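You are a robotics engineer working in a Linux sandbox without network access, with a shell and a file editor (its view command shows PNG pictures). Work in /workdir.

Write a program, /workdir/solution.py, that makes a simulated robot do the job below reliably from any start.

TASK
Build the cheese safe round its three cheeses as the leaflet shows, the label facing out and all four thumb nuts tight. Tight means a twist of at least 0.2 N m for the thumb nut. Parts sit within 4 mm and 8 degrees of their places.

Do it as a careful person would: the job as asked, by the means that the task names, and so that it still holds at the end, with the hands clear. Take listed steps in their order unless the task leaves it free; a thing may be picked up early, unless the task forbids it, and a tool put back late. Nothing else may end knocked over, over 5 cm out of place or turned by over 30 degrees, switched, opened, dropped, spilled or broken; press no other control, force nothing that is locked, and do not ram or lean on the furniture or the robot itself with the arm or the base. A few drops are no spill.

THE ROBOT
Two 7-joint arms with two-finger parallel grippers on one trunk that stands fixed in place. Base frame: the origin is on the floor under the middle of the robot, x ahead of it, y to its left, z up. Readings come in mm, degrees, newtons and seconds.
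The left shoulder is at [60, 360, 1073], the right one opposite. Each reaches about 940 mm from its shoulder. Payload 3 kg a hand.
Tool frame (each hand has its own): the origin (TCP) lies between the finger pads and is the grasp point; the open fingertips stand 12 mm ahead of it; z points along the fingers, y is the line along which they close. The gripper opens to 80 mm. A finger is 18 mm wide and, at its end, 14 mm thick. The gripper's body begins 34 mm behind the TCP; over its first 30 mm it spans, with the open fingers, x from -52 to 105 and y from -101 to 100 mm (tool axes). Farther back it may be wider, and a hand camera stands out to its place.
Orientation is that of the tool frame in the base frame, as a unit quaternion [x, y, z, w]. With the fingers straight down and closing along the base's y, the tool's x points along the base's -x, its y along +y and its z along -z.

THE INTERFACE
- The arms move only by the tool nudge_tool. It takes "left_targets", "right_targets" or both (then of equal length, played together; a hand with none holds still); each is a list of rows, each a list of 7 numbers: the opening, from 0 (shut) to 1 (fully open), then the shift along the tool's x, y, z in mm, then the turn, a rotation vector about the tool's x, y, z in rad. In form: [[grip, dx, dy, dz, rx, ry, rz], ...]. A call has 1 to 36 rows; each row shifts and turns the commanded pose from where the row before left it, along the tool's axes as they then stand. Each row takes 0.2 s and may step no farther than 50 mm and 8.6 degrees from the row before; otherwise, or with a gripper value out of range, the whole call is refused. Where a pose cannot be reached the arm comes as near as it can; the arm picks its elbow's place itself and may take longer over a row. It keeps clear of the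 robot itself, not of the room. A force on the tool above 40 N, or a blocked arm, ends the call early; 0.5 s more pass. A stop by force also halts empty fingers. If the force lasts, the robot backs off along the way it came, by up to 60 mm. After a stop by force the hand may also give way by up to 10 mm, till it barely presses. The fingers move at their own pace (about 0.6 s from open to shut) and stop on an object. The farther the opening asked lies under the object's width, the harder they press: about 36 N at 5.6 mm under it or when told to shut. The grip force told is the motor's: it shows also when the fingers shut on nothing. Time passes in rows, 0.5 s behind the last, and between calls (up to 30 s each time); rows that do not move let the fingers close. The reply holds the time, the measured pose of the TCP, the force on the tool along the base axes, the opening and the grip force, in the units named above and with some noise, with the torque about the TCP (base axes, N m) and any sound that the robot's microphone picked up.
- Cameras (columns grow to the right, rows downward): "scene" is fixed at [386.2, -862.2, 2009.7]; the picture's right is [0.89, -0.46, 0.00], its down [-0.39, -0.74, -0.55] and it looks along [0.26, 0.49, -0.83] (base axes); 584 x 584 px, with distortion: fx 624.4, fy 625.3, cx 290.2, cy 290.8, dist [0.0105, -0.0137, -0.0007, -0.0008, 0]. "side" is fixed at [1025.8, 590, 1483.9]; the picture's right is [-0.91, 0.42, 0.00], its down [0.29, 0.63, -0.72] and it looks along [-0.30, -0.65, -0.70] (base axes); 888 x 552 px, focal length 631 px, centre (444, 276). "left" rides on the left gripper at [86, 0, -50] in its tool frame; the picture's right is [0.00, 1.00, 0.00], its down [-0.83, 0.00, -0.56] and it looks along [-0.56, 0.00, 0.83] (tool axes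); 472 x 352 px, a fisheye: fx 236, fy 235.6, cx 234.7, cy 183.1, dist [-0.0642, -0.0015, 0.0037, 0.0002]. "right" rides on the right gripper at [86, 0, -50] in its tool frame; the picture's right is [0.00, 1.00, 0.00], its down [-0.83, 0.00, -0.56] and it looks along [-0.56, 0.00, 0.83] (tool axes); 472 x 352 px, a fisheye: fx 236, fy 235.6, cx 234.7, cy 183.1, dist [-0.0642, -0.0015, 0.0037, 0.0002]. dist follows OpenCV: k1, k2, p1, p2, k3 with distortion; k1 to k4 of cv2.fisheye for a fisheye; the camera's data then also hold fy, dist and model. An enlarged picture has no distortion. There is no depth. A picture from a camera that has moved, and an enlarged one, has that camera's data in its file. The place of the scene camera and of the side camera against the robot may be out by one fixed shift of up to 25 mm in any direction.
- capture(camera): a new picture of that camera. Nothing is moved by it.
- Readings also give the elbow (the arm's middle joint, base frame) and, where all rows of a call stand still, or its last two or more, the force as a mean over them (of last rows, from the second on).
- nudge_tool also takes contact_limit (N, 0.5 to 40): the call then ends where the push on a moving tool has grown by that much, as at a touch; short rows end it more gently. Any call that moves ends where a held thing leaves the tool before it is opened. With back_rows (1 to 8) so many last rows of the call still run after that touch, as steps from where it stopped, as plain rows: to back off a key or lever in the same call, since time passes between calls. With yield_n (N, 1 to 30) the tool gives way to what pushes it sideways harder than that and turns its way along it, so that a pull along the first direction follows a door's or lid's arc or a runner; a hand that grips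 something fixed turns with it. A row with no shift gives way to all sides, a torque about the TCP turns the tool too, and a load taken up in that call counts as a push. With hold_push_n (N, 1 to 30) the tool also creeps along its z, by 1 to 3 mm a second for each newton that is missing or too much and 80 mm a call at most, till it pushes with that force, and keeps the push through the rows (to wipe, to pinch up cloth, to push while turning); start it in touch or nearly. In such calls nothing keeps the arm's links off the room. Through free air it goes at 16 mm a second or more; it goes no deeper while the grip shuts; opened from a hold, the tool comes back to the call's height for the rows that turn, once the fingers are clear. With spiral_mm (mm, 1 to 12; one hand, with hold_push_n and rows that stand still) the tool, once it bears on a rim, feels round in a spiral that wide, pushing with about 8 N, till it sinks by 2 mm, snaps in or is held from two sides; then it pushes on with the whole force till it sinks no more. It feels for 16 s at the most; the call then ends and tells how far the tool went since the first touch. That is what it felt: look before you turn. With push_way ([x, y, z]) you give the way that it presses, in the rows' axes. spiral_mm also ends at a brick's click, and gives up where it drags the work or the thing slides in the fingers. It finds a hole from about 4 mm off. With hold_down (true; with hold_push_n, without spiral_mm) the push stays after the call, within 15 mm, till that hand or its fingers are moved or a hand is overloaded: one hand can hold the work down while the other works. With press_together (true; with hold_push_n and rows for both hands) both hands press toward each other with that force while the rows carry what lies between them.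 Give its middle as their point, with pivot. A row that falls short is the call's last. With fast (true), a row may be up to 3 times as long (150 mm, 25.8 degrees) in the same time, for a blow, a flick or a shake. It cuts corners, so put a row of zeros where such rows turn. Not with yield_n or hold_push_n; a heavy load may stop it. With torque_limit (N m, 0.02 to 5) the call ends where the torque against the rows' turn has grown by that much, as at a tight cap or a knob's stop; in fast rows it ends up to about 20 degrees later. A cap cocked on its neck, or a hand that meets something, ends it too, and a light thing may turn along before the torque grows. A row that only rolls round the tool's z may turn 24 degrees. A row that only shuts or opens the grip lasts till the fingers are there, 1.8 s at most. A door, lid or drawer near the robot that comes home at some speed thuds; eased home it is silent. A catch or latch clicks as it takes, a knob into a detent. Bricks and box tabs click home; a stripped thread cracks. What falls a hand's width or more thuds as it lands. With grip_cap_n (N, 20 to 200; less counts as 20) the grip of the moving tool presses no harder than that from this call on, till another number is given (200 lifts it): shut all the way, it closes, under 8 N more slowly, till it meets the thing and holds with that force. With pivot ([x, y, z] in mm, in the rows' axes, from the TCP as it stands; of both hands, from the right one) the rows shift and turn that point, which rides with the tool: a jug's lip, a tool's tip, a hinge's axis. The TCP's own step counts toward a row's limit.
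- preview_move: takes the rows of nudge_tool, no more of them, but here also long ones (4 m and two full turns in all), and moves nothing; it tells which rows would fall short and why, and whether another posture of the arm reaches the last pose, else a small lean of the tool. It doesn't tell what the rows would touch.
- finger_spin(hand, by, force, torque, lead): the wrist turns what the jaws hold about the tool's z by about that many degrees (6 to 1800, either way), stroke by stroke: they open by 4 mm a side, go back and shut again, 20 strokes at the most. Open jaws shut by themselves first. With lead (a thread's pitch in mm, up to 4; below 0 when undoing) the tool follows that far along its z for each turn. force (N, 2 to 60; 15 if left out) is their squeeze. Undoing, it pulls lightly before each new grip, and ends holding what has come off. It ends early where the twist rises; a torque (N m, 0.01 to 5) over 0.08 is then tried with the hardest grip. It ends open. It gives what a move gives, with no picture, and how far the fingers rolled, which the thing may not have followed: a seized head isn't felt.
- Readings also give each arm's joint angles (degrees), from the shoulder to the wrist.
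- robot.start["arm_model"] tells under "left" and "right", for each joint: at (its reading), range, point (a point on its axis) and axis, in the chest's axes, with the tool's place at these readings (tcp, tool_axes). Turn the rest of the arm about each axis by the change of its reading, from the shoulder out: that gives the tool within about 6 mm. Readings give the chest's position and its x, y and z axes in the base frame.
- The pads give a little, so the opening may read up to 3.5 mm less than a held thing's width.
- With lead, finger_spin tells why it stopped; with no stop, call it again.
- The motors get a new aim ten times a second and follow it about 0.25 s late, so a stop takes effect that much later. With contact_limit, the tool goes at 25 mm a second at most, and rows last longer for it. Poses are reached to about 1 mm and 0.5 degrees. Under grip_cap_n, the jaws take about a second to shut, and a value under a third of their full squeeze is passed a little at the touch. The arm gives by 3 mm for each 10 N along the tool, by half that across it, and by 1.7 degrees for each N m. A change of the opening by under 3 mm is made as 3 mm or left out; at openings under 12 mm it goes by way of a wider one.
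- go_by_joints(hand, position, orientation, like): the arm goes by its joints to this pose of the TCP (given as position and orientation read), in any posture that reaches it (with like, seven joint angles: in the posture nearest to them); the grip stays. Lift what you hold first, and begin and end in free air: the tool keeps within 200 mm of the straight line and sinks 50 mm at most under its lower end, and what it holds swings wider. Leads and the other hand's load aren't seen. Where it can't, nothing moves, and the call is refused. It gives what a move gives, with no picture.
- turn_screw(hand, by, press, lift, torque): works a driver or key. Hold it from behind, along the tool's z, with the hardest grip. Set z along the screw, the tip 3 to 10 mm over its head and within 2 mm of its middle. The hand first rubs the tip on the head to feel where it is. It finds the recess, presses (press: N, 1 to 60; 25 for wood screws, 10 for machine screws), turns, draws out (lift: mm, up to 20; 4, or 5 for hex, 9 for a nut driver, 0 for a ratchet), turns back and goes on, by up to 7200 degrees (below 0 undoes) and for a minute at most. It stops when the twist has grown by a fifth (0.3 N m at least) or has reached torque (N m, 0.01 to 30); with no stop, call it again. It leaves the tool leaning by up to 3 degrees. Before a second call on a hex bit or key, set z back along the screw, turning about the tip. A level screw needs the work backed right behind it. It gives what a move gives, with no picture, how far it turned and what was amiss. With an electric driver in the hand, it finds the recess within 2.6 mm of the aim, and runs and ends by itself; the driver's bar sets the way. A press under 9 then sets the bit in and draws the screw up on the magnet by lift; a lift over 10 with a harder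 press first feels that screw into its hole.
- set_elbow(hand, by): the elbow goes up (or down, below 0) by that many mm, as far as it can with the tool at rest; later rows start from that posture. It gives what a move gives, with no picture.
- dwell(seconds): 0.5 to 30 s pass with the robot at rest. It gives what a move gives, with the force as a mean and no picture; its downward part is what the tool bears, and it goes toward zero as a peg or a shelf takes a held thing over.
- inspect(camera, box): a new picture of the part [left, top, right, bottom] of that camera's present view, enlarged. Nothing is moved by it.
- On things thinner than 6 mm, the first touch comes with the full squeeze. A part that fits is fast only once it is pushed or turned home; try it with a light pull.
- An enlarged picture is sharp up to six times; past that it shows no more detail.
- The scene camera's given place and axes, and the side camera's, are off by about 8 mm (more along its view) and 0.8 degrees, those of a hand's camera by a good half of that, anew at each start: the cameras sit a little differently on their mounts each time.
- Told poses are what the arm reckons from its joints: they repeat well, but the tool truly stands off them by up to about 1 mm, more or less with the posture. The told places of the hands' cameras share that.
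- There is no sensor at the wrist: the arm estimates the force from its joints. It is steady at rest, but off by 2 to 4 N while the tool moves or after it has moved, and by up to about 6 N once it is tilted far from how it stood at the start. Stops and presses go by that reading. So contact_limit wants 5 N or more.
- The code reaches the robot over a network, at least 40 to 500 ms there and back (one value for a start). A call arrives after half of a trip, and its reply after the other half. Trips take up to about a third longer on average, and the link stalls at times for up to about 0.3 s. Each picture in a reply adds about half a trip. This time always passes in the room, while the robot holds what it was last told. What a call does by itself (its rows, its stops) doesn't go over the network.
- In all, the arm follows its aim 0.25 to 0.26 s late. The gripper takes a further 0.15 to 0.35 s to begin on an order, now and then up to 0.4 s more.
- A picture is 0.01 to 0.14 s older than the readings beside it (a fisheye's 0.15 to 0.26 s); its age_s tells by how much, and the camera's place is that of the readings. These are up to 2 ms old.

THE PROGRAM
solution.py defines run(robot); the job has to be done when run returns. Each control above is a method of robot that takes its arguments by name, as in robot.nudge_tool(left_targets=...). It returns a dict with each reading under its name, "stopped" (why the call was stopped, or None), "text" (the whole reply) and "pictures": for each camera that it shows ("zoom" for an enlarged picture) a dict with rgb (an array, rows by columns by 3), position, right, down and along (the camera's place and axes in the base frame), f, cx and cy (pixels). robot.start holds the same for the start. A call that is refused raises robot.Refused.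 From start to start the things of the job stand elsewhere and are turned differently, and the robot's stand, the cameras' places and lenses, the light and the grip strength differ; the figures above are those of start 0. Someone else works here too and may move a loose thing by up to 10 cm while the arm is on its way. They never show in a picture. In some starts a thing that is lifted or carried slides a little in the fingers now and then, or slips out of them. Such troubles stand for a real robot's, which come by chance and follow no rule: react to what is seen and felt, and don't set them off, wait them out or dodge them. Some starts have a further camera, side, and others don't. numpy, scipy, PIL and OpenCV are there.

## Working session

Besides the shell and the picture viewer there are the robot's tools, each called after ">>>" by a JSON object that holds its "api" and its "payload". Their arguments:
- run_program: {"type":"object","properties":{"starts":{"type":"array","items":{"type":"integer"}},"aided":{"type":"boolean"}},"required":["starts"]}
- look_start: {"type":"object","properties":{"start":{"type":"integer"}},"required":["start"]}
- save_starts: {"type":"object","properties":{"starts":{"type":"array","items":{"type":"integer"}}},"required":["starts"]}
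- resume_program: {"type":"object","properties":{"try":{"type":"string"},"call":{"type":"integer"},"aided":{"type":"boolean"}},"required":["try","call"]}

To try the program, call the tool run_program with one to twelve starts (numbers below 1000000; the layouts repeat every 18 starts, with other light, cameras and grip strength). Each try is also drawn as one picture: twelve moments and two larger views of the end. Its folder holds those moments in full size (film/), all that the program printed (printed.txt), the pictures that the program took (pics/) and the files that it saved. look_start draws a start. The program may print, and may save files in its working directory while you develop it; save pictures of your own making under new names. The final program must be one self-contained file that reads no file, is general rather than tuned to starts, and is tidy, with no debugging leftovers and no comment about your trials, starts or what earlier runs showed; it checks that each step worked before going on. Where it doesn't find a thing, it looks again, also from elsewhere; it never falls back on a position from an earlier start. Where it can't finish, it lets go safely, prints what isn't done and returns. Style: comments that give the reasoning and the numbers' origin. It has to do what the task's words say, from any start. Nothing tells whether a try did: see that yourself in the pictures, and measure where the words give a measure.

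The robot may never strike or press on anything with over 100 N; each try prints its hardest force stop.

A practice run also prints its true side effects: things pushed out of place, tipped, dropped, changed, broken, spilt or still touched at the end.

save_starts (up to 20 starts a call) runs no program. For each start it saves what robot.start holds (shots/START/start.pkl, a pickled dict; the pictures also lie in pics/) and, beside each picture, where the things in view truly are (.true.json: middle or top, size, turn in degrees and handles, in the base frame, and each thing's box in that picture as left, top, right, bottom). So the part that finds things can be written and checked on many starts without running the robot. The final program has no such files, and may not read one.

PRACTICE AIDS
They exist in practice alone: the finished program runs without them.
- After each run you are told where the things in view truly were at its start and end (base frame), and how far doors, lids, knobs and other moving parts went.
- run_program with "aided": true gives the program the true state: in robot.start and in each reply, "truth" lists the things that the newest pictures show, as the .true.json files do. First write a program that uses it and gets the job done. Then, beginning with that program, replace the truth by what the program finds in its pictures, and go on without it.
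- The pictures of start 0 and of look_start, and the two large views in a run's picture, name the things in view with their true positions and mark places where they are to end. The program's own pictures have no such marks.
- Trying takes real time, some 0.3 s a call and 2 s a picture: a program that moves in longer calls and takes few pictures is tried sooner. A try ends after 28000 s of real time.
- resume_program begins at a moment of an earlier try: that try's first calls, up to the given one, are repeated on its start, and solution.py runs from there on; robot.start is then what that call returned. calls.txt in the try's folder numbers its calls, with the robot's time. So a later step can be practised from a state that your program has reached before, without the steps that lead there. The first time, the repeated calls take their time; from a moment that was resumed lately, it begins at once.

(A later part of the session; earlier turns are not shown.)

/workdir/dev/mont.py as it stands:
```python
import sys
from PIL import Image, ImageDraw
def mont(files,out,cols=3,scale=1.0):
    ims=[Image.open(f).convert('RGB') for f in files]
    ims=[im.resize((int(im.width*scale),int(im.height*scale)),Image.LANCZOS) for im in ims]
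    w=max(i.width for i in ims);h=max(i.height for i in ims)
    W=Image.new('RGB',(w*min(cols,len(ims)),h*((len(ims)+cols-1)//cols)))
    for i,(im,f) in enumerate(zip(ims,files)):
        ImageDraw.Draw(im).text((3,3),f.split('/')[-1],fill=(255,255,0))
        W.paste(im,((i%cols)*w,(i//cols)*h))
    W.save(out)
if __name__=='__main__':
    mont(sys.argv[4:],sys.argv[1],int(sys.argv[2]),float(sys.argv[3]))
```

View /tmp/a.png

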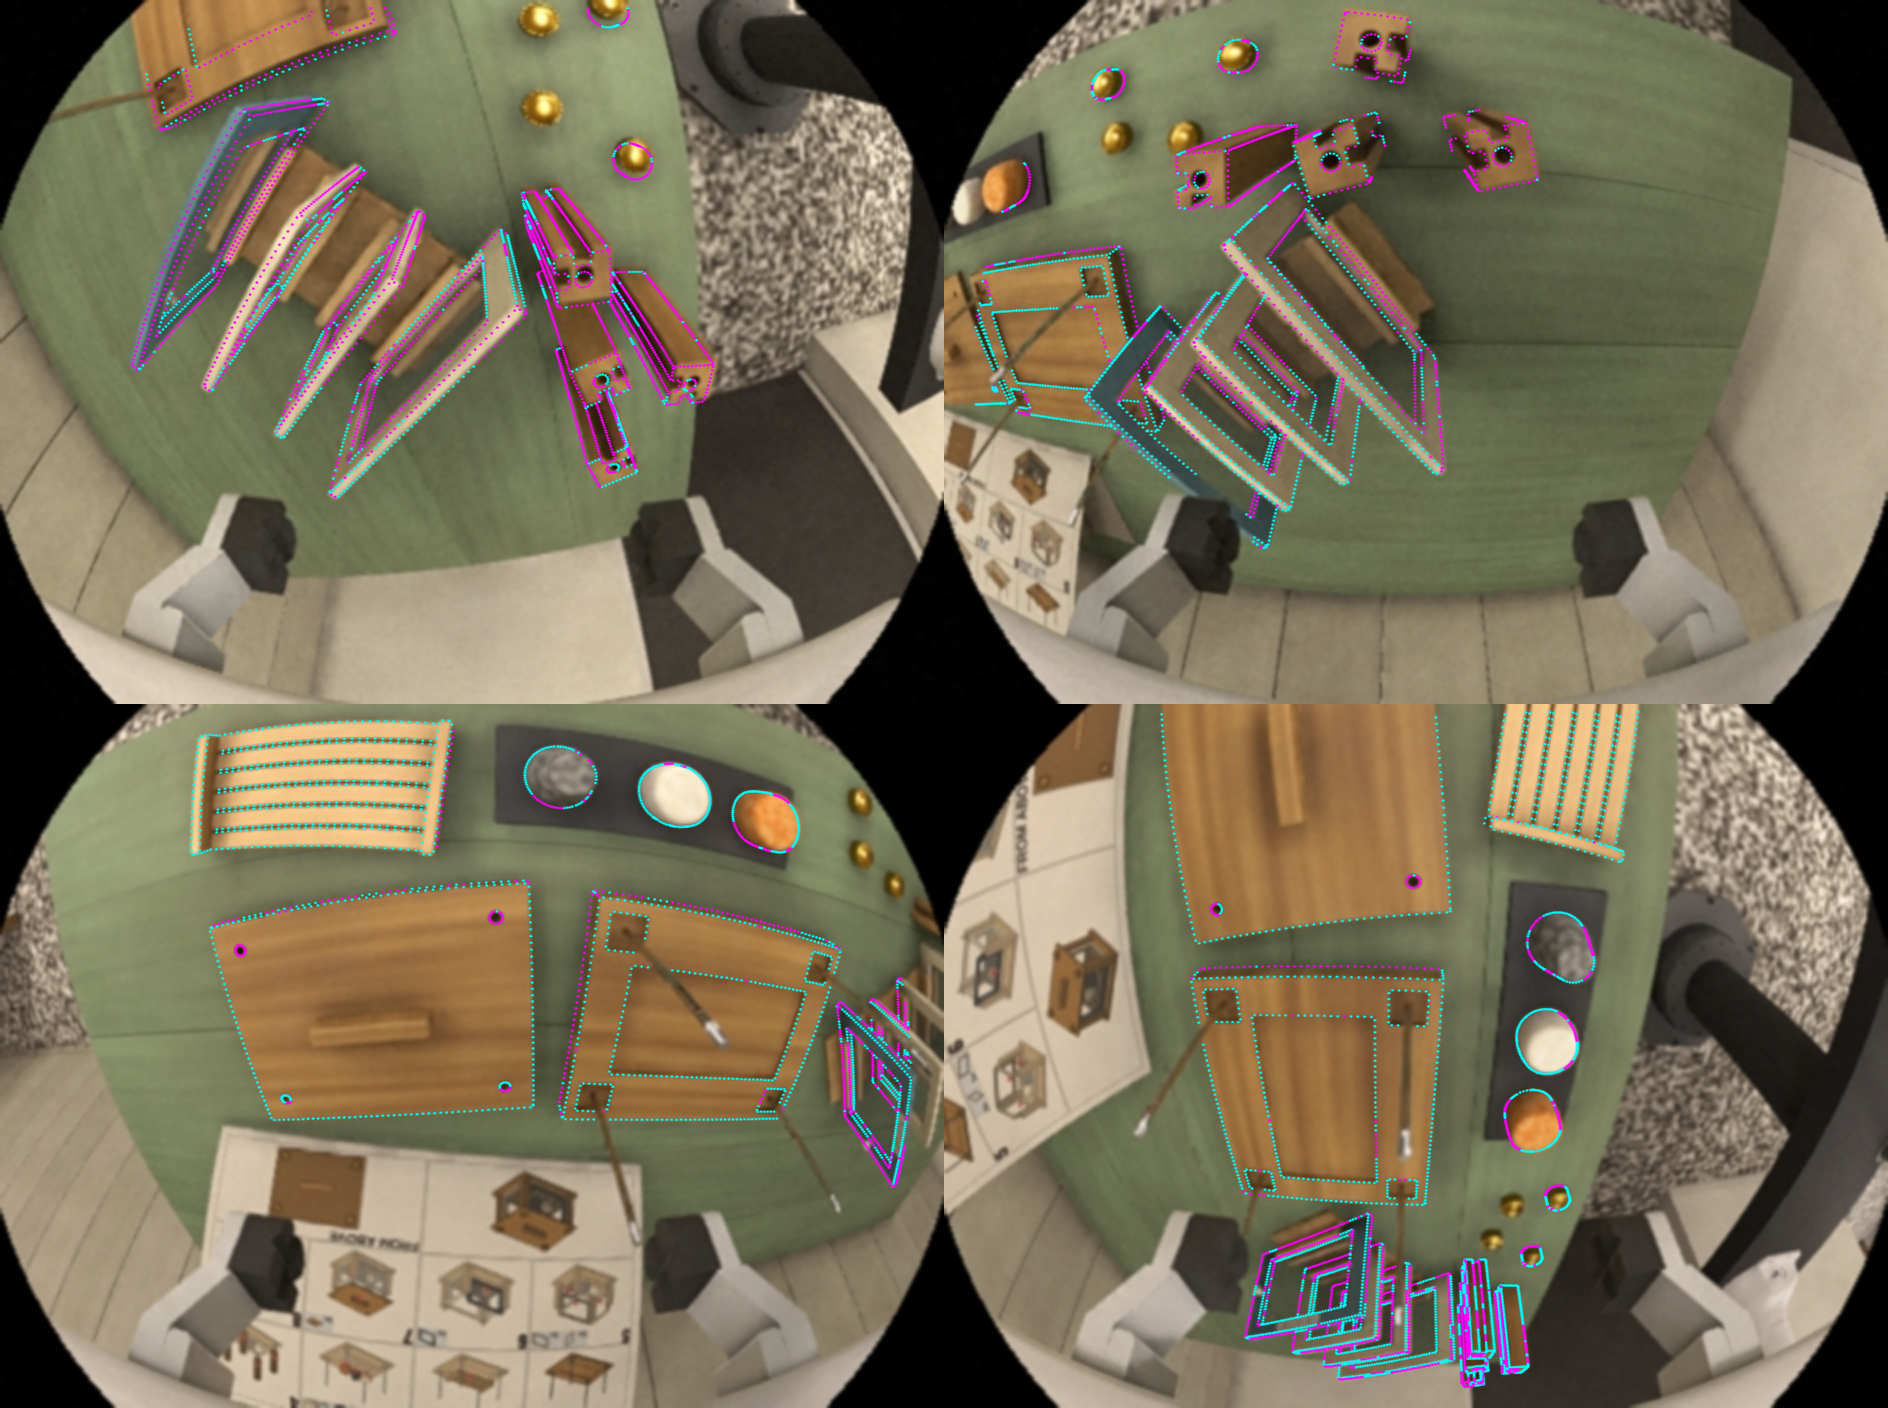

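```bash
cd /workdir; ls; ls dev runs; wc -l dev/*.py
```

```text
dev
pics
runs
shots
solution.py
start0
dev:
devtools.py
e1.py
e2.py
e3.py
e4.py
geo.py
lib0.py
m1.py
m2.py
m3.py
m4.py
m5.py
meas.py
mont.py
shapes.py
v1.py
vision.py

runs:
002_start0
003_start0
004_start0
005_start0
005_start11
005_start12
005_start14
005_start2
005_start5
006_start0
   28 dev/devtools.py
   30 dev/e1.py
   42 dev/e2.py
   15 dev/e3.py
   28 dev/e4.py
   71 dev/geo.py
   56 dev/lib0.py
    9 dev/m1.py
   23 dev/m2.py
   33 dev/m3.py
   17 dev/m4.py
   17 dev/m5.py
   65 dev/meas.py
   13 dev/mont.py
  183 dev/shapes.py
   26 dev/v1.py
  270 dev/vision.py
  926 total
```

```bash
cd /workdir/dev; cat geo.py shapes.py
```

```text
import cv2
import numpy as np
from scipy.spatial.transform import Rotation

# ----------------------------------------------------------------------------
# Poses: 4 x 4 matrices in the base frame, mm
# ----------------------------------------------------------------------------

UP = np.array([0.0, 0.0, 1.0])


def frame(position=(0, 0, 0), axes=np.eye(3)):
    pose = np.eye(4)
    pose[:3, :3], pose[:3, 3] = axes, position
    return pose


def turn(axis, degrees):
    return frame(axes=Rotation.from_euler(axis, degrees, degrees=True).as_matrix())


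def shift(x=0.0, y=0.0, z=0.0):
    return frame((x, y, z))


def placed(x, y, z, yaw):
    return shift(x, y, z) @ turn("z", yaw)


def from_step(step):
    """The pose of a small step: three shifts, then a rotation vector."""
    return frame(step[:3], Rotation.from_rotvec(step[3:]).as_matrix())


def to_step(pose):
    return np.r_[pose[:3, 3], Rotation.from_matrix(pose[:3, :3]).as_rotvec()]


def inverse(pose):
    return frame(-pose[:3, :3].T @ pose[:3, 3], pose[:3, :3].T)


def apply(pose, points):
    return np.asarray(points, float) @ pose[:3, :3].T + pose[:3, 3]


def wrap(degrees):
    return (degrees + 180.0) % 360.0 - 180.0


def yaw_of(pose):
    return float(np.degrees(np.arctan2(pose[1, 0], pose[0, 0])))


def tilt_of(pose):
    return float(np.degrees(np.arccos(np.clip(pose[2, 2], -1, 1))))


def gap(a, b):
    """Distance (mm) and angle (degrees) between two poses."""
    step = to_step(inverse(a) @ b)
    return float(np.linalg.norm(step[:3])), float(np.degrees(np.linalg.norm(step[3:])))


def between(a, b, share):
    return a @ from_step(share * to_step(inverse(a) @ b))


def corners(low, high):
    return np.array([[x, y, z] for x in (low[0], high[0]) for y in (low[1], high[1])
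                     for z in (low[2], high[2])], float)


# ----------------------------------------------------------------------------
# The parts. Sizes are measured from enlarged pictures; each part's origin is
# the middle of its underside.
# ----------------------------------------------------------------------------

TABLE = 740.0                       # height of the table top
TABLE_AREA = ((547, -752), (990, 552))   # its usable part; the leaflet stands behind
FLOOR, DECK, ROD_TOP = 14.0, 20.0, 166.0  # base: recess and sockets, top face, rod tips
RODS = [(95, 70), (-95, 70), (95, -70), (-95, -70)]
POST_HEIGHT, PANEL_HEIGHT, SLAT_TOP = 130.0, 123.0, 10.8
EAVES = FLOOR + POST_HEIGHT         # the roof lies on the posts
SLATE_TOP, STAND_FLOOR = 8.0, 8.0   # what the cheeses and the panels stand on at first


def outline(points, z):
    return [((*a, z), (*b, z)) for a, b in zip(points, points[1:] + points[:1])]


def rectangle(half_x, half_y, z, at=(0, 0)):
    return outline([(at[0] + sx * half_x, at[1] + sy * half_y)
                    for sx, sy in ((-1, -1), (1, -1), (1, 1), (-1, 1))], z)


def circle(radius, z, at=(0, 0)):
    angles = np.arange(16) * np.pi / 8
    return outline([(at[0] + radius * np.cos(a), at[1] + radius * np.sin(a)) for a in angles], z)


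def block(half_x, half_y, low, high, at=(0, 0)):
    return (at[0] - half_x, at[1] - half_y, low), (at[0] + half_x, at[1] + half_y, high)


def uprights(points, low, high):
    return [((*p, low), (*p, high)) for p in points]


def block_edges(half_x, half_y, low, high, at=(0, 0)):
    foot = rectangle(half_x, half_y, low, at)
    return foot + rectangle(half_x, half_y, high, at) + uprights([a[:2] for a, _ in foot], low, high)


def along_edges(edges, spacing):
    """Points on the edges, with the edges' directions there."""
    points, directions = [np.zeros((0, 3))], [np.zeros((0, 3))]
    for a, b in np.array(edges, float):
        length = np.linalg.norm(b - a)
        count = max(1, round(length / spacing))
        points.append(a + np.outer((np.arange(count) + 0.5) / count, b - a))
        directions.append(np.tile((b - a) / length, (count, 1)))
    return np.vstack(points), np.vstack(directions)


def skin_of(boxes, spacing):
    """Points along the edges of boxes; they stand for them in clearance checks."""
    points = []
    for low, high in boxes:
        middle, half = (low + high) / 2, (high - low) / 2
        edges = block_edges(half[0], half[1], low[2], high[2], middle[:2])
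        points += [along_edges(edges, spacing)[0], corners(low, high)]
    return np.vstack(points)


class Shape:
    """Boxes hide things and are in the way, edges are what a picture shows.
    Rounds are turned bodies (x, y, [(radius, z), ...]), seen by their outline."""

    def __init__(self, boxes=(), edges=(), rounds=(), spacing=5.0, top=None, colour=None):
        self.boxes = np.array(boxes, float).reshape(-1, 2, 3)
        self.points, self.directions = along_edges(edges, spacing)
        self.spacing, self.top, self.colour = spacing, top, colour
        angles = np.arange(40) * np.pi / 20
        self.rounds = [np.array([(x + r * np.cos(a), y + r * np.sin(a), z)
                                 for r, z in profile for a in angles]) for x, y, profile in rounds]
        around = [(body.min(0), body.max(0)) for body in self.rounds]
        self.bulk = np.array(list(self.boxes) + around)
        self.low, self.high = self.bulk[:, 0].min(0), self.bulk[:, 1].max(0)
        self.skin = skin_of(self.bulk, 6.0)

    def seen_from(self, eye):
        """Edge points and directions for an eye at this place of the shape's frame."""
        points, directions = [self.points], [self.directions]
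        for body in self.rounds:
            rays = body - eye
            ahead = rays.mean(0) / np.linalg.norm(rays.mean(0))
            across = np.linalg.svd(ahead[None])[2][1:]
            flat = rays @ across.T / np.maximum(rays @ ahead, 1.0)[:, None]
            rim = body[cv2.convexHull((1000 * flat).astype(np.float32), returnPoints=False)[:, 0]]
            more = along_edges(list(zip(rim, np.roll(rim, -1, 0))), min(self.spacing, 2.0))
            points.append(more[0])
            directions.append(more[1])
        return np.vstack(points), np.vstack(directions)


def base_shape():
    edges = block_edges(118, 93, 0, DECK) + rectangle(87.25, 46.35, DECK)
    for rod in RODS:
        edges += rectangle(13.9, 13.9, DECK, rod)
    rods = [block(2.9, 2.9, DECK, ROD_TOP, rod) for rod in RODS]
    return Shape([block(118, 93, 0, DECK)] + rods, edges, top=DECK, colour="wood")


def rack_shape():
    boxes = [block(78, 45, 0, SLAT_TOP)]
    edges = [((-76, y, SLAT_TOP), (76, y, SLAT_TOP))
             for slat in range(6) for y in (15.4 * slat - 45, 15.4 * slat - 32)]
    for end in (-82, 82):
        boxes.append(block(4, 45, 0, 28, (end, 0)))
        edges += block_edges(3.85, 44.85, 0, 27.7, (end, 0))    # the bars' edges are eased
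    return Shape(boxes, edges, top=SLAT_TOP, colour="wood")


def post_shape():
    """The grooves, 8 wide and 6 deep, lie in the +x and +y faces."""
    section = [(-13, -13), (13, -13), (13, -4), (7, -4), (7, 4), (13, 4),
               (13, 13), (4, 13), (4, 7), (-4, 7), (-4, 13), (-13, 13)]
    edges = outline(section, POST_HEIGHT) + circle(4.05, POST_HEIGHT) + outline(section, 0)
    edges += uprights([p for p in section if 13 in np.abs(p)], 0, POST_HEIGHT)
    pieces = [(-13, -13, 7, 7), (7, -13, 13, -4), (-13, 7, -4, 13), (4, 4, 13, 13)]
    boxes = [((a, b, 0), (c, d, POST_HEIGHT)) for a, b, c, d in pieces]
    return Shape(boxes, edges, spacing=2.5, top=POST_HEIGHT, colour="wood")


def panel_shape(half, colour):
    """A frame 6 thick with rails of 14 and stiles of 20; the gauze hides nothing."""
    boxes = [block(half, 3, 0, 14), block(half, 3, 109, PANEL_HEIGHT),
             block(10, 3, 14, 109, (10 - half, 0)), block(10, 3, 14, 109, (half - 10, 0))]
    edges = block_edges(half, 3, 0, PANEL_HEIGHT) + block_edges(half - 20, 3, 14, 109)
    return Shape(boxes, edges, spacing=4.0, top=PANEL_HEIGHT, colour=colour)


def roof_shape():
    edges = block_edges(118, 93, 0, 10)
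    for rod in RODS:
        edges += circle(4.5, 10, rod)
    return Shape([block(118, 93, 0, 10), block(45, 8, 10, 34)], edges, top=10.0, colour="wood")


def turned_shape(profile, top, colour):
    return Shape(rounds=[(0, 0, profile)], spacing=2.0, top=top, colour=colour)


SHAPES = {
    "base": base_shape(),
    "rack": rack_shape(),
    "post": post_shape(),
    "roof": roof_shape(),
    "long panel": panel_shape(87, "cream"),
    "short panel": panel_shape(62, "cream"),
    "labelled panel": panel_shape(87, "blue"),
    "nut": turned_shape([(12.4, 0), (12.5, 13), (10.4, 16), (6, 17.6), (1, 18)], 13.0, "brass"),
    "goat cheese": turned_shape([(18.5, 0), (21.3, 3), (22.4, 10), (22.4, 18), (21, 27), (18, 30.5)], 20.0, "white"),
    "washed cheese": turned_shape([(19, 0), (21.3, 3), (22, 10), (22, 24), (21, 33), (18, 36)], 22.0, "orange"),
    "ashed cheese": turned_shape([(20, 0), (22, 3), (21.5, 8), (13.5, 44), (10, 47.5)], 22.0, "grey"),
    "slate": Shape([block(115, 35, 0, SLATE_TOP)], block_edges(115, 35, 0, SLATE_TOP), top=SLATE_TOP, colour="dark"),
    "rod tip": Shape(rounds=[(0, 0, [(2.9, -11), (2.9, -1), (2, 0)])], spacing=1.0),
}


class Part:
    """A thing with its pose: in the base frame, or in the tool frame of the hand that holds it."""

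    def __init__(self, kind, pose, hand=None, shape=None):
        self.kind, self.pose, self.hand = kind, pose, hand
        self.shape = shape or SHAPES[kind]
        self.done = False

    @property
    def place(self):
        return self.pose[:3, 3]


def hand_boxes(opening):
    """The gripper in its tool frame: fingertips, fingers, body, wrist, a box
    on its back, and the camera on its stalk."""
    boxes = [block(24, 102, -48, -34), block(35, 104, -160, -48), block(46, 46, -250, -95),
             ((-52, -17, -100), (-24, 17, -40)), ((24, -6, -105), (85, 6, -56)), ((74, -13, -80), (110, 13, -39))]
    for side in (-1, 1):
        boxes.append(block(9, 7, -6, 12, (0, side * (opening / 2 + 7))))
        boxes.append(block(10.5, 10, -20, -6, (0, side * (opening / 2 + 11))))
        boxes.append(block(10.5, 13, -34, -20, (0, side * (opening / 2 + 14))))
    return np.array(boxes, float)
```

```bash
cd /workdir/dev; cat vision.py devtools.py v1.py lib0.py
```

```text
# ----------------------------------------------------------------------------
# Pictures, and fitting the parts' edges to them
# ----------------------------------------------------------------------------

def nominal_mount():
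    """The hand camera's frame (right, down, along) in the tool frame."""
    c, s = np.cos(np.radians(34.2)), np.sin(np.radians(34.2))
    return frame((86, 0, -50), np.array([[0, 1, 0], [-c, 0, -s], [-s, 0, c]]).T)


def spread(x, y, z, rx, ry, rz):
    """Standard deviations of a step, given in mm and degrees."""
    return np.r_[x, y, z, np.radians([rx, ry, rz])]


# How far a pose may be from the guess. A standing thing is free in its plane;
# a held one can slide and swing between the pads only (tool axes).
STANDING = spread(10, 10, 0.3, 0.1, 0.1, 10)
STANDING_ROUND = spread(10, 10, 0.3, 0.1, 0.1, 0.01)
GRIPPED = spread(4, 0.7, 4, 0.7, 5, 0.7)
GRIPPED_ROUND = spread(4, 0.7, 3, 0.5, 1, 0.01)
UNBOUND = spread(20, 20, 10, 2, 2, 10)
MOUNT_ERROR = spread(5, 5, 5, 0.6, 0.6, 0.6)        # as the robot's description gives it
ARM_ERROR = spread(0.3, 0.3, 0.3, 0.06, 0.06, 0.06)  # told against true pose, view by view


class Camera:
    def __init__(self, hand):
        self.hand, self.mount = hand, nominal_mount()
        self.lens = None            # data of the full picture
        self.table_colour = None    # the table's colour in it, as a white balance


def to_pixels(lens, points):
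    """Project points that are given in the camera's frame."""
    x, y, z = points.T
    if lens.get("model") == "fisheye":
        radius = np.maximum(np.hypot(x, y), 1e-9)
        angle = np.minimum(np.arctan2(radius, z), 1.6)
        scale = angle * np.polyval(np.r_[np.array(lens["dist"])[::-1], 1.0], angle ** 2) / radius
    else:
        scale = 1 / np.maximum(z, 1e-3)
    return np.column_stack([lens["cx"] + lens["f"] * scale * x,
                            lens["cy"] + lens.get("fy", lens["f"]) * scale * y])


def blocked(eye, points, boxes):
    """Which lines of sight from the eye to the points pass through one of the boxes?"""
    if not len(boxes) or not len(points):
        return np.zeros(len(points), bool)
    rays = points - eye
    rays = np.where(np.abs(rays) < 1e-9, 1e-9, rays)[:, None]
    a, b = (boxes[:, 0] - eye) / rays, (boxes[:, 1] - eye) / rays
    enter, leave = np.minimum(a, b).max(2), np.maximum(a, b).min(2)
    return ((enter < leave) & (enter < 1) & (leave > 0)).any(1)


def grown(boxes, by):
    return boxes + np.array([[-by], [by]])


class View:
    """One picture of a hand camera, with the tool's pose when it was taken."""

    def __init__(self, picture, camera, tool, opening):
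        self.lens = {key: value for key, value in picture.items() if key != "rgb"}
        self.rgb = cv2.GaussianBlur(picture["rgb"].astype(np.float32), (0, 0), 0.7)
        self.camera, self.tool = camera, tool
        self.error = np.eye(4)      # how far the tool truly stood off its told pose
        boxes = hand_boxes(opening)
        self.fingers = grown(np.r_[boxes[:1], boxes[6:]], 1.0)

    def eye(self):
        return self.tool @ self.error @ self.camera.mount

    def seen_pose(self, part):
        """The part's pose in the camera's frame."""
        if part.hand == self.camera.hand:
            return inverse(self.camera.mount) @ part.pose
        return inverse(self.eye()) @ part.pose

    def shows(self, points):
        """Which points (camera frame) lie in the picture and clear of the hand?"""
        pixels = to_pixels(self.lens, points)
        height, width = self.rgb.shape[:2]
        good = (points[:, 2] > 5) & (pixels > 3).all(1) & (pixels < (width - 4, height - 4)).all(1)
        # The lens gives a round picture, 60 degrees to each side.
        good &= points[:, 2] > np.cos(np.radians(57)) * np.linalg.norm(points, axis=1)
        mount = self.camera.mount
        good[good] = ~blocked(mount[:3, 3], apply(mount, points[good]), self.fingers)
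        return good

    def colours(self, pixels):
        pixels = np.asarray(pixels, np.float32)
        return cv2.remap(self.rgb, pixels[..., 0], pixels[..., 1], cv2.INTER_LINEAR,
                         borderMode=cv2.BORDER_REPLICATE)


def step_jacobian(points, gradients):
    """How gradient . point changes with a small step of the points' frame."""
    return np.hstack([gradients, np.cross(points, gradients)])


class Trace:
    """The edge points of one part that one view can show, and how strong an
    edge the picture has at each distance across them."""

    def __init__(self, view, part, others, reach):
        self.view, self.part = view, part
        pose = view.seen_pose(part)
        eye = inverse(pose)[:3, 3]
        points, directions = part.shape.seen_from(eye)
        keep = view.shows(apply(pose, points))
        keep[keep] = ~blocked(eye, points[keep], grown(part.shape.boxes, -0.35))
        for other in others:
            if other is not part and keep.any():
                into = inverse(view.seen_pose(other))
                keep[keep] = ~blocked(into[:3, 3], apply(into @ pose, points[keep]), other.shape.bulk)
        rays = points - eye
        keep &= np.linalg.norm(np.cross(rays, directions), axis=1) > 0.2 * np.linalg.norm(rays, axis=1)
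        self.points, directions = points[keep], directions[keep]
        self.count = len(self.points)
        if not self.count:
            return
        seen = apply(pose, self.points)
        self.pixels = to_pixels(view.lens, seen)
        tangents = to_pixels(view.lens, apply(pose, self.points + 0.1 * directions)) - self.pixels
        tangents /= np.linalg.norm(tangents, axis=1)[:, None]
        self.normals = tangents[:, ::-1] * (1, -1)
        self.scale = view.lens["f"] / np.linalg.norm(seen, axis=1)      # pixels per mm
        width = int(min(reach * np.median(self.scale), 90)) + 3
        self.pitch = 0.5 if width < 25 else 1.0
        offsets = np.arange(-width, width + 0.1, self.pitch)
        across = self.pixels[:, None] + offsets[None, :, None] * self.normals[:, None]
        profile = sum(view.colours(across + k * tangents[:, None]) for k in (-1.5, 0, 1.5)) / 3
        # Contrast per pixel against the brightness there, so that shade and exposure don't count.
        change = np.linalg.norm(profile[:, 2:] - profile[:, :-2], axis=2) / (2 * self.pitch)
        self.strength = change / (np.linalg.norm(profile[:, 1:-1], axis=2) + 30)
        self.offsets = offsets[1:-1]

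    def pick_edges(self, reach):
        """Take the likeliest edge within about `reach` mm of each point."""
        s, rows = self.strength, np.arange(self.count)
        peak = np.zeros_like(s)
        peak[:, 1:-1] = (s[:, 1:-1] >= s[:, 2:]) & (s[:, 1:-1] > s[:, :-2])
        self.window = np.maximum(reach * self.scale, 1.5)
        nearness = np.exp(-(self.offsets / self.window[:, None]) ** 2)
        best = np.argmax(peak * np.sqrt(s) * nearness, 1).clip(1, s.shape[1] - 2)
        before, at, after = s[rows, best - 1], s[rows, best], s[rows, best + 1]
        offset = self.offsets[best] + 0.5 * self.pitch * (before - after) / np.minimum(before - 2 * at + after, -1e-9)
        self.weight = peak[rows, best] * np.clip((at - 0.008) / 0.03, 0, 1)
        self.found = self.pixels + offset.clip(-99, 99)[:, None] * self.normals

    def linearise(self):
        """Misfit in pixels, and its change with steps of the part, the mount and the tool."""
        view, part = self.view, self.part
        pose = view.seen_pose(part)
        seen = apply(pose, self.points)
        pixels = to_pixels(view.lens, seen)
        gradients = np.column_stack([((to_pixels(view.lens, seen + 0.01 * axis) - pixels) * self.normals).sum(1)
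                                     for axis in np.eye(3)]) / 0.01
        mount = view.camera.mount
        in_tool = step_jacobian(apply(mount, seen), gradients @ mount[:3, :3].T)
        if part.hand == view.camera.hand:
            by_part, by_tool = in_tool, 0 * in_tool
        else:
            by_part, by_tool = step_jacobian(self.points, gradients @ pose[:3, :3]), -in_tool
        misfit = ((pixels - self.found) * self.normals).sum(1)
        return misfit, by_part, -step_jacobian(seen, gradients), by_tool


def stepped(part, pose, step):
    """Steps of a held part are taken in the tool's axes, those of others in their own."""
    return from_step(step) @ pose if part.hand else pose @ from_step(step)


def solve(traces, priors, calibrate=False):
    """Robust least squares over the parts' poses, each view's arm error and,
    on request, the cameras' mounts. priors: {part: (guess, spread)}."""
    views = list(dict.fromkeys(t.view for t in traces))
    cameras = list(dict.fromkeys(v.camera for v in views)) if calibrate else []
    unknowns = list(priors) + (views if len(views) > 1 else []) + cameras
    slot = {u: slice(6 * i, 6 * i + 6) for i, u in enumerate(unknowns)}
    for _ in range(4):
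        normal, right = np.zeros((6 * len(unknowns),) * 2), np.zeros(6 * len(unknowns))
        for unknown, s in slot.items():
            if unknown in priors:
                guess, sigma = priors[unknown]
                off = unknown.pose @ inverse(guess) if unknown.hand else inverse(guess) @ unknown.pose
            elif unknown in views:
                off, sigma = unknown.error, ARM_ERROR
            else:
                off, sigma = inverse(nominal_mount()) @ unknown.mount, MOUNT_ERROR
            normal[s, s] += np.diag(sigma ** -2)
            right[s] -= to_step(off) / sigma ** 2
        for trace in traces:
            misfit, *jacobians = trace.linearise()
            # Neighbouring points share their errors, so each counts as rather uncertain.
            noise = np.hypot(0.5, 0.4 * trace.scale)
            weight = trace.weight / (noise ** 2 * (1 + (2.5 * misfit / trace.window) ** 2) ** 2)
            blocks = [(slot[u], j) for u, j in zip((trace.part, trace.view.camera, trace.view), jacobians) if u in slot]
            for s, j in blocks:
                right[s] -= j.T @ (weight * misfit)
                for t, k in blocks:
                    normal[s, t] += j.T @ (weight[:, None] * k)
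        step = np.linalg.solve(normal, right)
        for unknown, s in slot.items():
            if unknown in priors:
                unknown.pose = stepped(unknown, unknown.pose, step[s])
            elif unknown in views:
                unknown.error = unknown.error @ from_step(step[s])
            else:
                unknown.mount = unknown.mount @ from_step(step[s])


def traces_of(views, parts, others, reach):
    traces = [Trace(view, part, others, 2 * reach) for view in views for part in parts]
    traces = [t for t in traces if t.count >= 8]
    for trace in traces:
        trace.pick_edges(reach)
    return traces


def snap(part, views, others, sigma, reach):
    """Try a grid of steps in the part's three freest directions and take the
    one that lays most of its edges on edges of the pictures."""
    traces = traces_of(views, [part], others, reach)
    if not traces:
        return
    by_part = [t.linearise()[1] for t in traces]
    motion = np.sqrt(np.mean(np.vstack([j / t.scale[:, None] for j, t in zip(by_part, traces)]) ** 2, 0))
    free = np.argsort(-motion * sigma)[:3]
    limit = np.minimum(0.7 * reach / np.maximum(motion[free], 1e-9), 2.5 * sigma[free])
    counts = np.clip(np.ceil(9 * limit * motion[free] / (0.7 * reach)), 0, 9).astype(int)
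    grid = np.stack(np.meshgrid(*[np.linspace(-m, m, 2 * n + 1) for m, n in zip(limit, counts)]), -1).reshape(-1, 3)
    score, total = np.zeros(len(grid)), 0
    for trace, jacobian in zip(traces, by_part):
        some = slice(None, None, 1 + trace.count // 250)
        blur = max(1, int(0.1 * reach * np.median(trace.scale) / trace.pitch))
        strength = trace.strength[some] / (trace.strength[some] + 0.04)
        strength = cv2.blur(cv2.dilate(strength, np.ones((1, 2 * (blur // 2) + 1))), (2 * blur + 1, 1))
        index = (grid @ jacobian[some][:, free].T - trace.offsets[0]) / trace.pitch
        index = np.rint(index).astype(int).clip(0, strength.shape[1] - 1)
        score += strength[np.arange(len(strength)), index].sum(1)
        total += len(strength)
    step = np.zeros(6)
    step[free] = grid[np.argmax(score / total - 0.01 * ((grid / limit) ** 2).sum(1))]
    part.pose = stepped(part, part.pose, step)


def support(traces, part):
    """The share of the part's visible edge points that lie on an edge of the pictures."""
    hits = [t.weight * (np.abs(t.linearise()[0]) < np.maximum(0.5 * t.scale, 0.7)) for t in traces if t.part is part]
    return float(np.mean(np.concatenate(hits))) if hits else 0.0


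def fit(views, freedoms, others=(), reach=6.0):
    """Fit parts ({part: spread}) that lie within `reach` mm of their poses. Returns each part's support."""
    others = list(dict.fromkeys([*others, *freedoms]))
    priors = {part: (part.pose, sigma) for part, sigma in freedoms.items()}
    for part, sigma in freedoms.items():
        for width in (reach, reach / 3):
            if width >= 2:
                snap(part, views, others, sigma, width)
    for width in (1.5, 0.8, 0.6):
        traces = traces_of(views, freedoms, others, width)
        solve(traces, priors)
    return {part: support(traces, part) for part in freedoms}
import pickle, json, glob, time
np.set_printoptions(suppress=True,precision=2,linewidth=160)
def load_view(path,cams):
    p,r=pickle.load(open(path,'rb'))
    h='left' if np.linalg.norm(p['position']-r['left_position'])<110 else 'right'
    return View(p,cams[h],frame(r[h+'_position'],Rotation.from_quat(r[h+'_orientation']).as_matrix()),r[h+'_gripper_width'])
KIND={'cheese safe base':'base','grooved post':'post','slatted rack':'rack','long gauze panel':'long panel','short gauze panel':'short panel','labelled gauze panel':'labelled panel','cheese safe roof':'roof','thumb nut':'nut'}
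def truth_parts(s):
    T={}
    for f in glob.glob(f'/workdir/shots/{s}/pics/*.true.json'):
        for t in json.load(open(f))['things']: T[(t['name'],tuple(t['centre']))]=t
    out=[]
    for t in T.values():
        k=KIND.get(t['name'],t['name']); P=placed(*t['centre'][:2],t['foot_top_z'][0],t['yaw'])
        if k=='labelled panel': P=P@shift(y=5.5)
        out.append(Part(k,P))
    return out
def overlay(view,parts,others=(),scale=1):
    im=cv2.resize(view.rgb.clip(0,255).astype('u1'),None,fx=scale,fy=scale,interpolation=cv2.INTER_CUBIC)
    for t in traces_of([view],parts,list(parts)+list(others),0.6):
        good=t.weight*(np.abs(t.linearise()[0])<np.maximum(.5*t.scale,.7))>.3
        for q,g in zip((t.pixels+.5)*scale-.5,good): cv2.circle(im,(int(q[0]*16),int(q[1]*16)),11,(0,255,255) if g else (255,0,255),-1,cv2.LINE_AA,4)
    return im
def sheet(ims,out,cols=4):
    h=max(i.shape[0] for i in ims);w=max(i.shape[1] for i in ims);cols=min(cols,len(ims))
    W=np.zeros((h*((len(ims)+cols-1)//cols),w*cols,3),'u1')
    for k,i in enumerate(ims): W[k//cols*h:k//cols*h+i.shape[0],k%cols*w:k%cols*w+i.shape[1]]=i
    cv2.imwrite(out,W[...,::-1])
for f in ('geo','shapes','vision','devtools'): exec(open(f'/workdir/dev/{f}.py').read())
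for s in (0,2,5,11,12,14):
    cams={h:Camera(h) for h in ('left','right')}
    V={n:load_view(f'/workdir/runs/005_start{s}/{n}.pkl',cams) for n in 'L0 L1 L2 L3 L4 R0 R1 R2 R3 R4'.split()}
    P=truth_parts(s); big=[p for p in P if p.kind in('base','roof','rack')]
    t0=time.time(); traces=[]
    for n,v in V.items():
        for p in big:
            q=Part(p.kind,p.pose)
            if Trace(v,q,P[:0],1).count<0.3*len(q.shape.points) or np.linalg.norm(v.seen_pose(q)[:3,3])>520: continue
            oth=[o for o in P if o is not p]
            snap(q,[v],oth,STANDING,18)
            sup=fit([v],{q:UNBOUND},oth,4)[q]
            if s==0: print(n,p.kind,round(sup,2),to_step(inverse(p.pose)@q.pose)*[1,1,1,57,57,57])
            if sup>0.35:
                t=traces_of([v],[q],oth,0.8)[0]; t.part=p; traces.append(t)
    pri={p:(p.pose,STANDING) for p in big}
    for w in (60,10,2):
        for t in traces: t.window=w*np.ones(t.count)
        solve(traces,pri,True)
    for w in (1.5,.8):
        traces=traces_of(V.values(),big,P,w); solve(traces,pri,True)
    print(s,'time',time.time()-t0,[(p.kind,(to_step(inverse(pri[p][0])@p.pose)*[1,1,1,57,57,57])) for p in big])
    for h in cams: print(h,to_step(inverse(nominal_mount())@cams[h].mount)*[1,1,1,57,57,57])
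    pickle.dump({h:cams[h].mount for h in cams},open(f'/tmp/mount{s}.pkl','wb'))
    if s==14: sheet([overlay(V[n],P,scale=2) for n in 'L2 L3 R3 R4'.split()],'/tmp/a.png',2)
import numpy as np, pickle, cv2
from PIL import Image
from scipy.spatial.transform import Rotation as Rot
def tool_R(yaw, tilt=0.0, lean=0.0):
    """yaw: heading of tool x (camera side) in deg; tilt about tool y; lean about tool x"""
    a=np.radians(yaw)
    x=np.array([np.cos(a),np.sin(a),0]); z=np.array([0,0,-1.]); y=np.cross(z,x)
    return np.column_stack([x,y,z])@Rot.from_euler('YX',[tilt,lean],degrees=True).as_matrix()
class Bot:
    def __init__(s,robot):
        s.r=robot; s.last=robot.start; s.grip={'left':1.0,'right':1.0}; s.shots={}
    def pose(s,h):
        return np.array(s.last[h+'_position']), Rot.from_quat(s.last[h+'_orientation']).as_matrix()
    def rows(s,h,p,R,step=40,ang=8,grip=None):
        p0,R0=s.pose(h)
        if grip is not None: s.grip[h]=grip
        rv=Rot.from_matrix(R0.T@R).as_rotvec()
        n=max(1,int(np.ceil(max(np.linalg.norm(p-p0)/step,np.degrees(np.linalg.norm(rv))/ang))))
        out=[];Rc=R0
        for i in range(n):
            out.append([s.grip[h],*(Rc.T@((p-p0)/n)),*(rv/n)]); Rc=Rc@Rot.from_rotvec(rv/n).as_matrix()
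        return [[float(x) for x in r] for r in out]
    def move(s,h,p,R=None,step=40,ang=8,grip=None,**kw):
        p=np.array(p,float)
        if R is None: R=s.pose(h)[1]
        rows=s.rows(h,p,R,step,ang,grip)
        for i in range(0,len(rows),36):
            s.last=s.r.nudge_tool(**{h+'_targets':rows[i:i+36]},**kw)
            if s.last['stopped']: break
        p1,R1=s.pose(h)
        print('move',h,np.round(p,1),'err',np.round(p1-p,1),np.round(np.degrees(Rot.from_matrix(R1@R.T).as_rotvec()),2),'F',s.last[h+'_contact_force'],'w',s.last[h+'_gripper_width'],s.last[h+'_grip_force'],s.last['stopped'],'q',s.last[h+'_joint angles'],'t',s.last['clock'])
        return s.last
    def shot(s,cam,name,box=None):
        r=s.r.capture(camera=cam) if box is None else s.r.inspect(camera=cam,box=[int(b) for b in box])
        p=r['pictures'][cam if box is None else 'zoom']
        Image.fromarray(p['rgb']).save(name+'.png')
        s.shots[name]=(p,{k:v for k,v in s.last.items() if k!='pictures'})
        pickle.dump(s.shots[name],open(name+'.pkl','wb'))
        return p
def both(b,L,R,**kw):
    rl=b.rows('left',np.array(L[0],float),L[1]); rr=b.rows('right',np.array(R[0],float),R[1])
    n=max(len(rl),len(rr))
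    rl+=[[b.grip['left'],0,0,0,0,0,0]]*(n-len(rl)); rr+=[[b.grip['right'],0,0,0,0,0,0]]*(n-len(rr))
    b.last=b.r.nudge_tool(left_targets=rl,right_targets=rr,**kw)
    if b.last['stopped']: print(b.last['stopped'])
def fish_px(b,h,P):
    p,R=b.pose(h); c=p+R@np.array([86,0,-50.]); 
    Rc=R@np.array([[0,1,0],[-.8253,0,-.5646],[-.5646,0,.8253]]).T
    Q=(np.atleast_2d(P)-c)@Rc; r=np.hypot(Q[:,0],Q[:,1]); th=np.arctan2(r,Q[:,2])
    d=th*(1-.0642*th**2-.0015*th**4+.0037*th**6)
    return np.column_stack([234.7+236*d*Q[:,0]/r,183.1+235.6*d*Q[:,1]/r])
def zoom(b,h,name,c,half):
    P=np.array([[sx,sy,sz] for sx in(-1,1) for sy in(-1,1) for sz in(-1,1)])*np.array(half)+np.array(c)
    u=fish_px(b,h,P); lo=np.maximum(u.min(0),0); hi=np.minimum(u.max(0),[472,352])
    try: return b.shot(h,name,[*lo,*hi])
    except Exception as e: print(name,lo,hi,e)
```

View /workdir/start0/pics/000_scene.png

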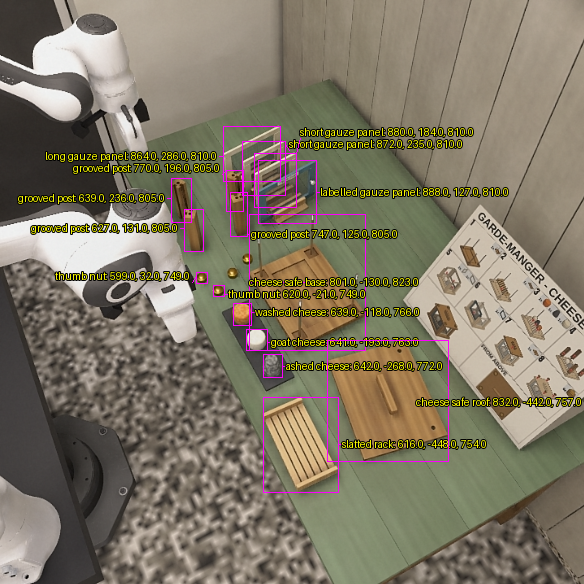

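```bash
cd /workdir; df -h . | tail -1; ls runs/005_start2 runs/005_start2/pics | head -60; cat runs/005_start2/calls.txt | head -8 | cut -c1-200; python3 dev/mont.py /tmp/a.png 4 1 runs/005_start2/{L0,L1,L2,L3,R0,R1,R3,R4}.png runs/005_start11/{L0,L3,R0,R1}.png
```

```text
/dev/vda        252G  1.7G   80G   3% /
runs/005_start2:
L0.pkl
L0.png
L1.pkl
L1.png
L2.pkl
L2.png
L3.pkl
L3.png
L4.pkl
L4.png
R0.pkl
R0.png
R1.pkl
R1.png
R2.pkl
R2.png
R3.pkl
R3.png
R4.pkl
R4.png
calls.txt
film
film.png
pics
printed.txt
solution.py

runs/005_start2/pics:
000_left.json
000_left.png
000_right.json
000_right.png
000_scene.json
000_scene.png
000_side.json
000_side.png
002_left.json
002_left.png
003_right.json
003_right.png
005_left.json
005_left.png
006_right.json
006_right.png
009_left.json
009_left.png
010_right.json
010_right.png
012_left.json
012_left.png
013_right.json
013_right.png
016_left.json
016_left.png
017_right.json
017_right.png
1 1.3 s nudge_tool
2 1.4 s capture
3 1.8 s capture
4 4.4 s nudge_tool
5 4.6 s capture
6 5.0 s capture
7 8.6 s nudge_tool
8 8.8 s capture
```

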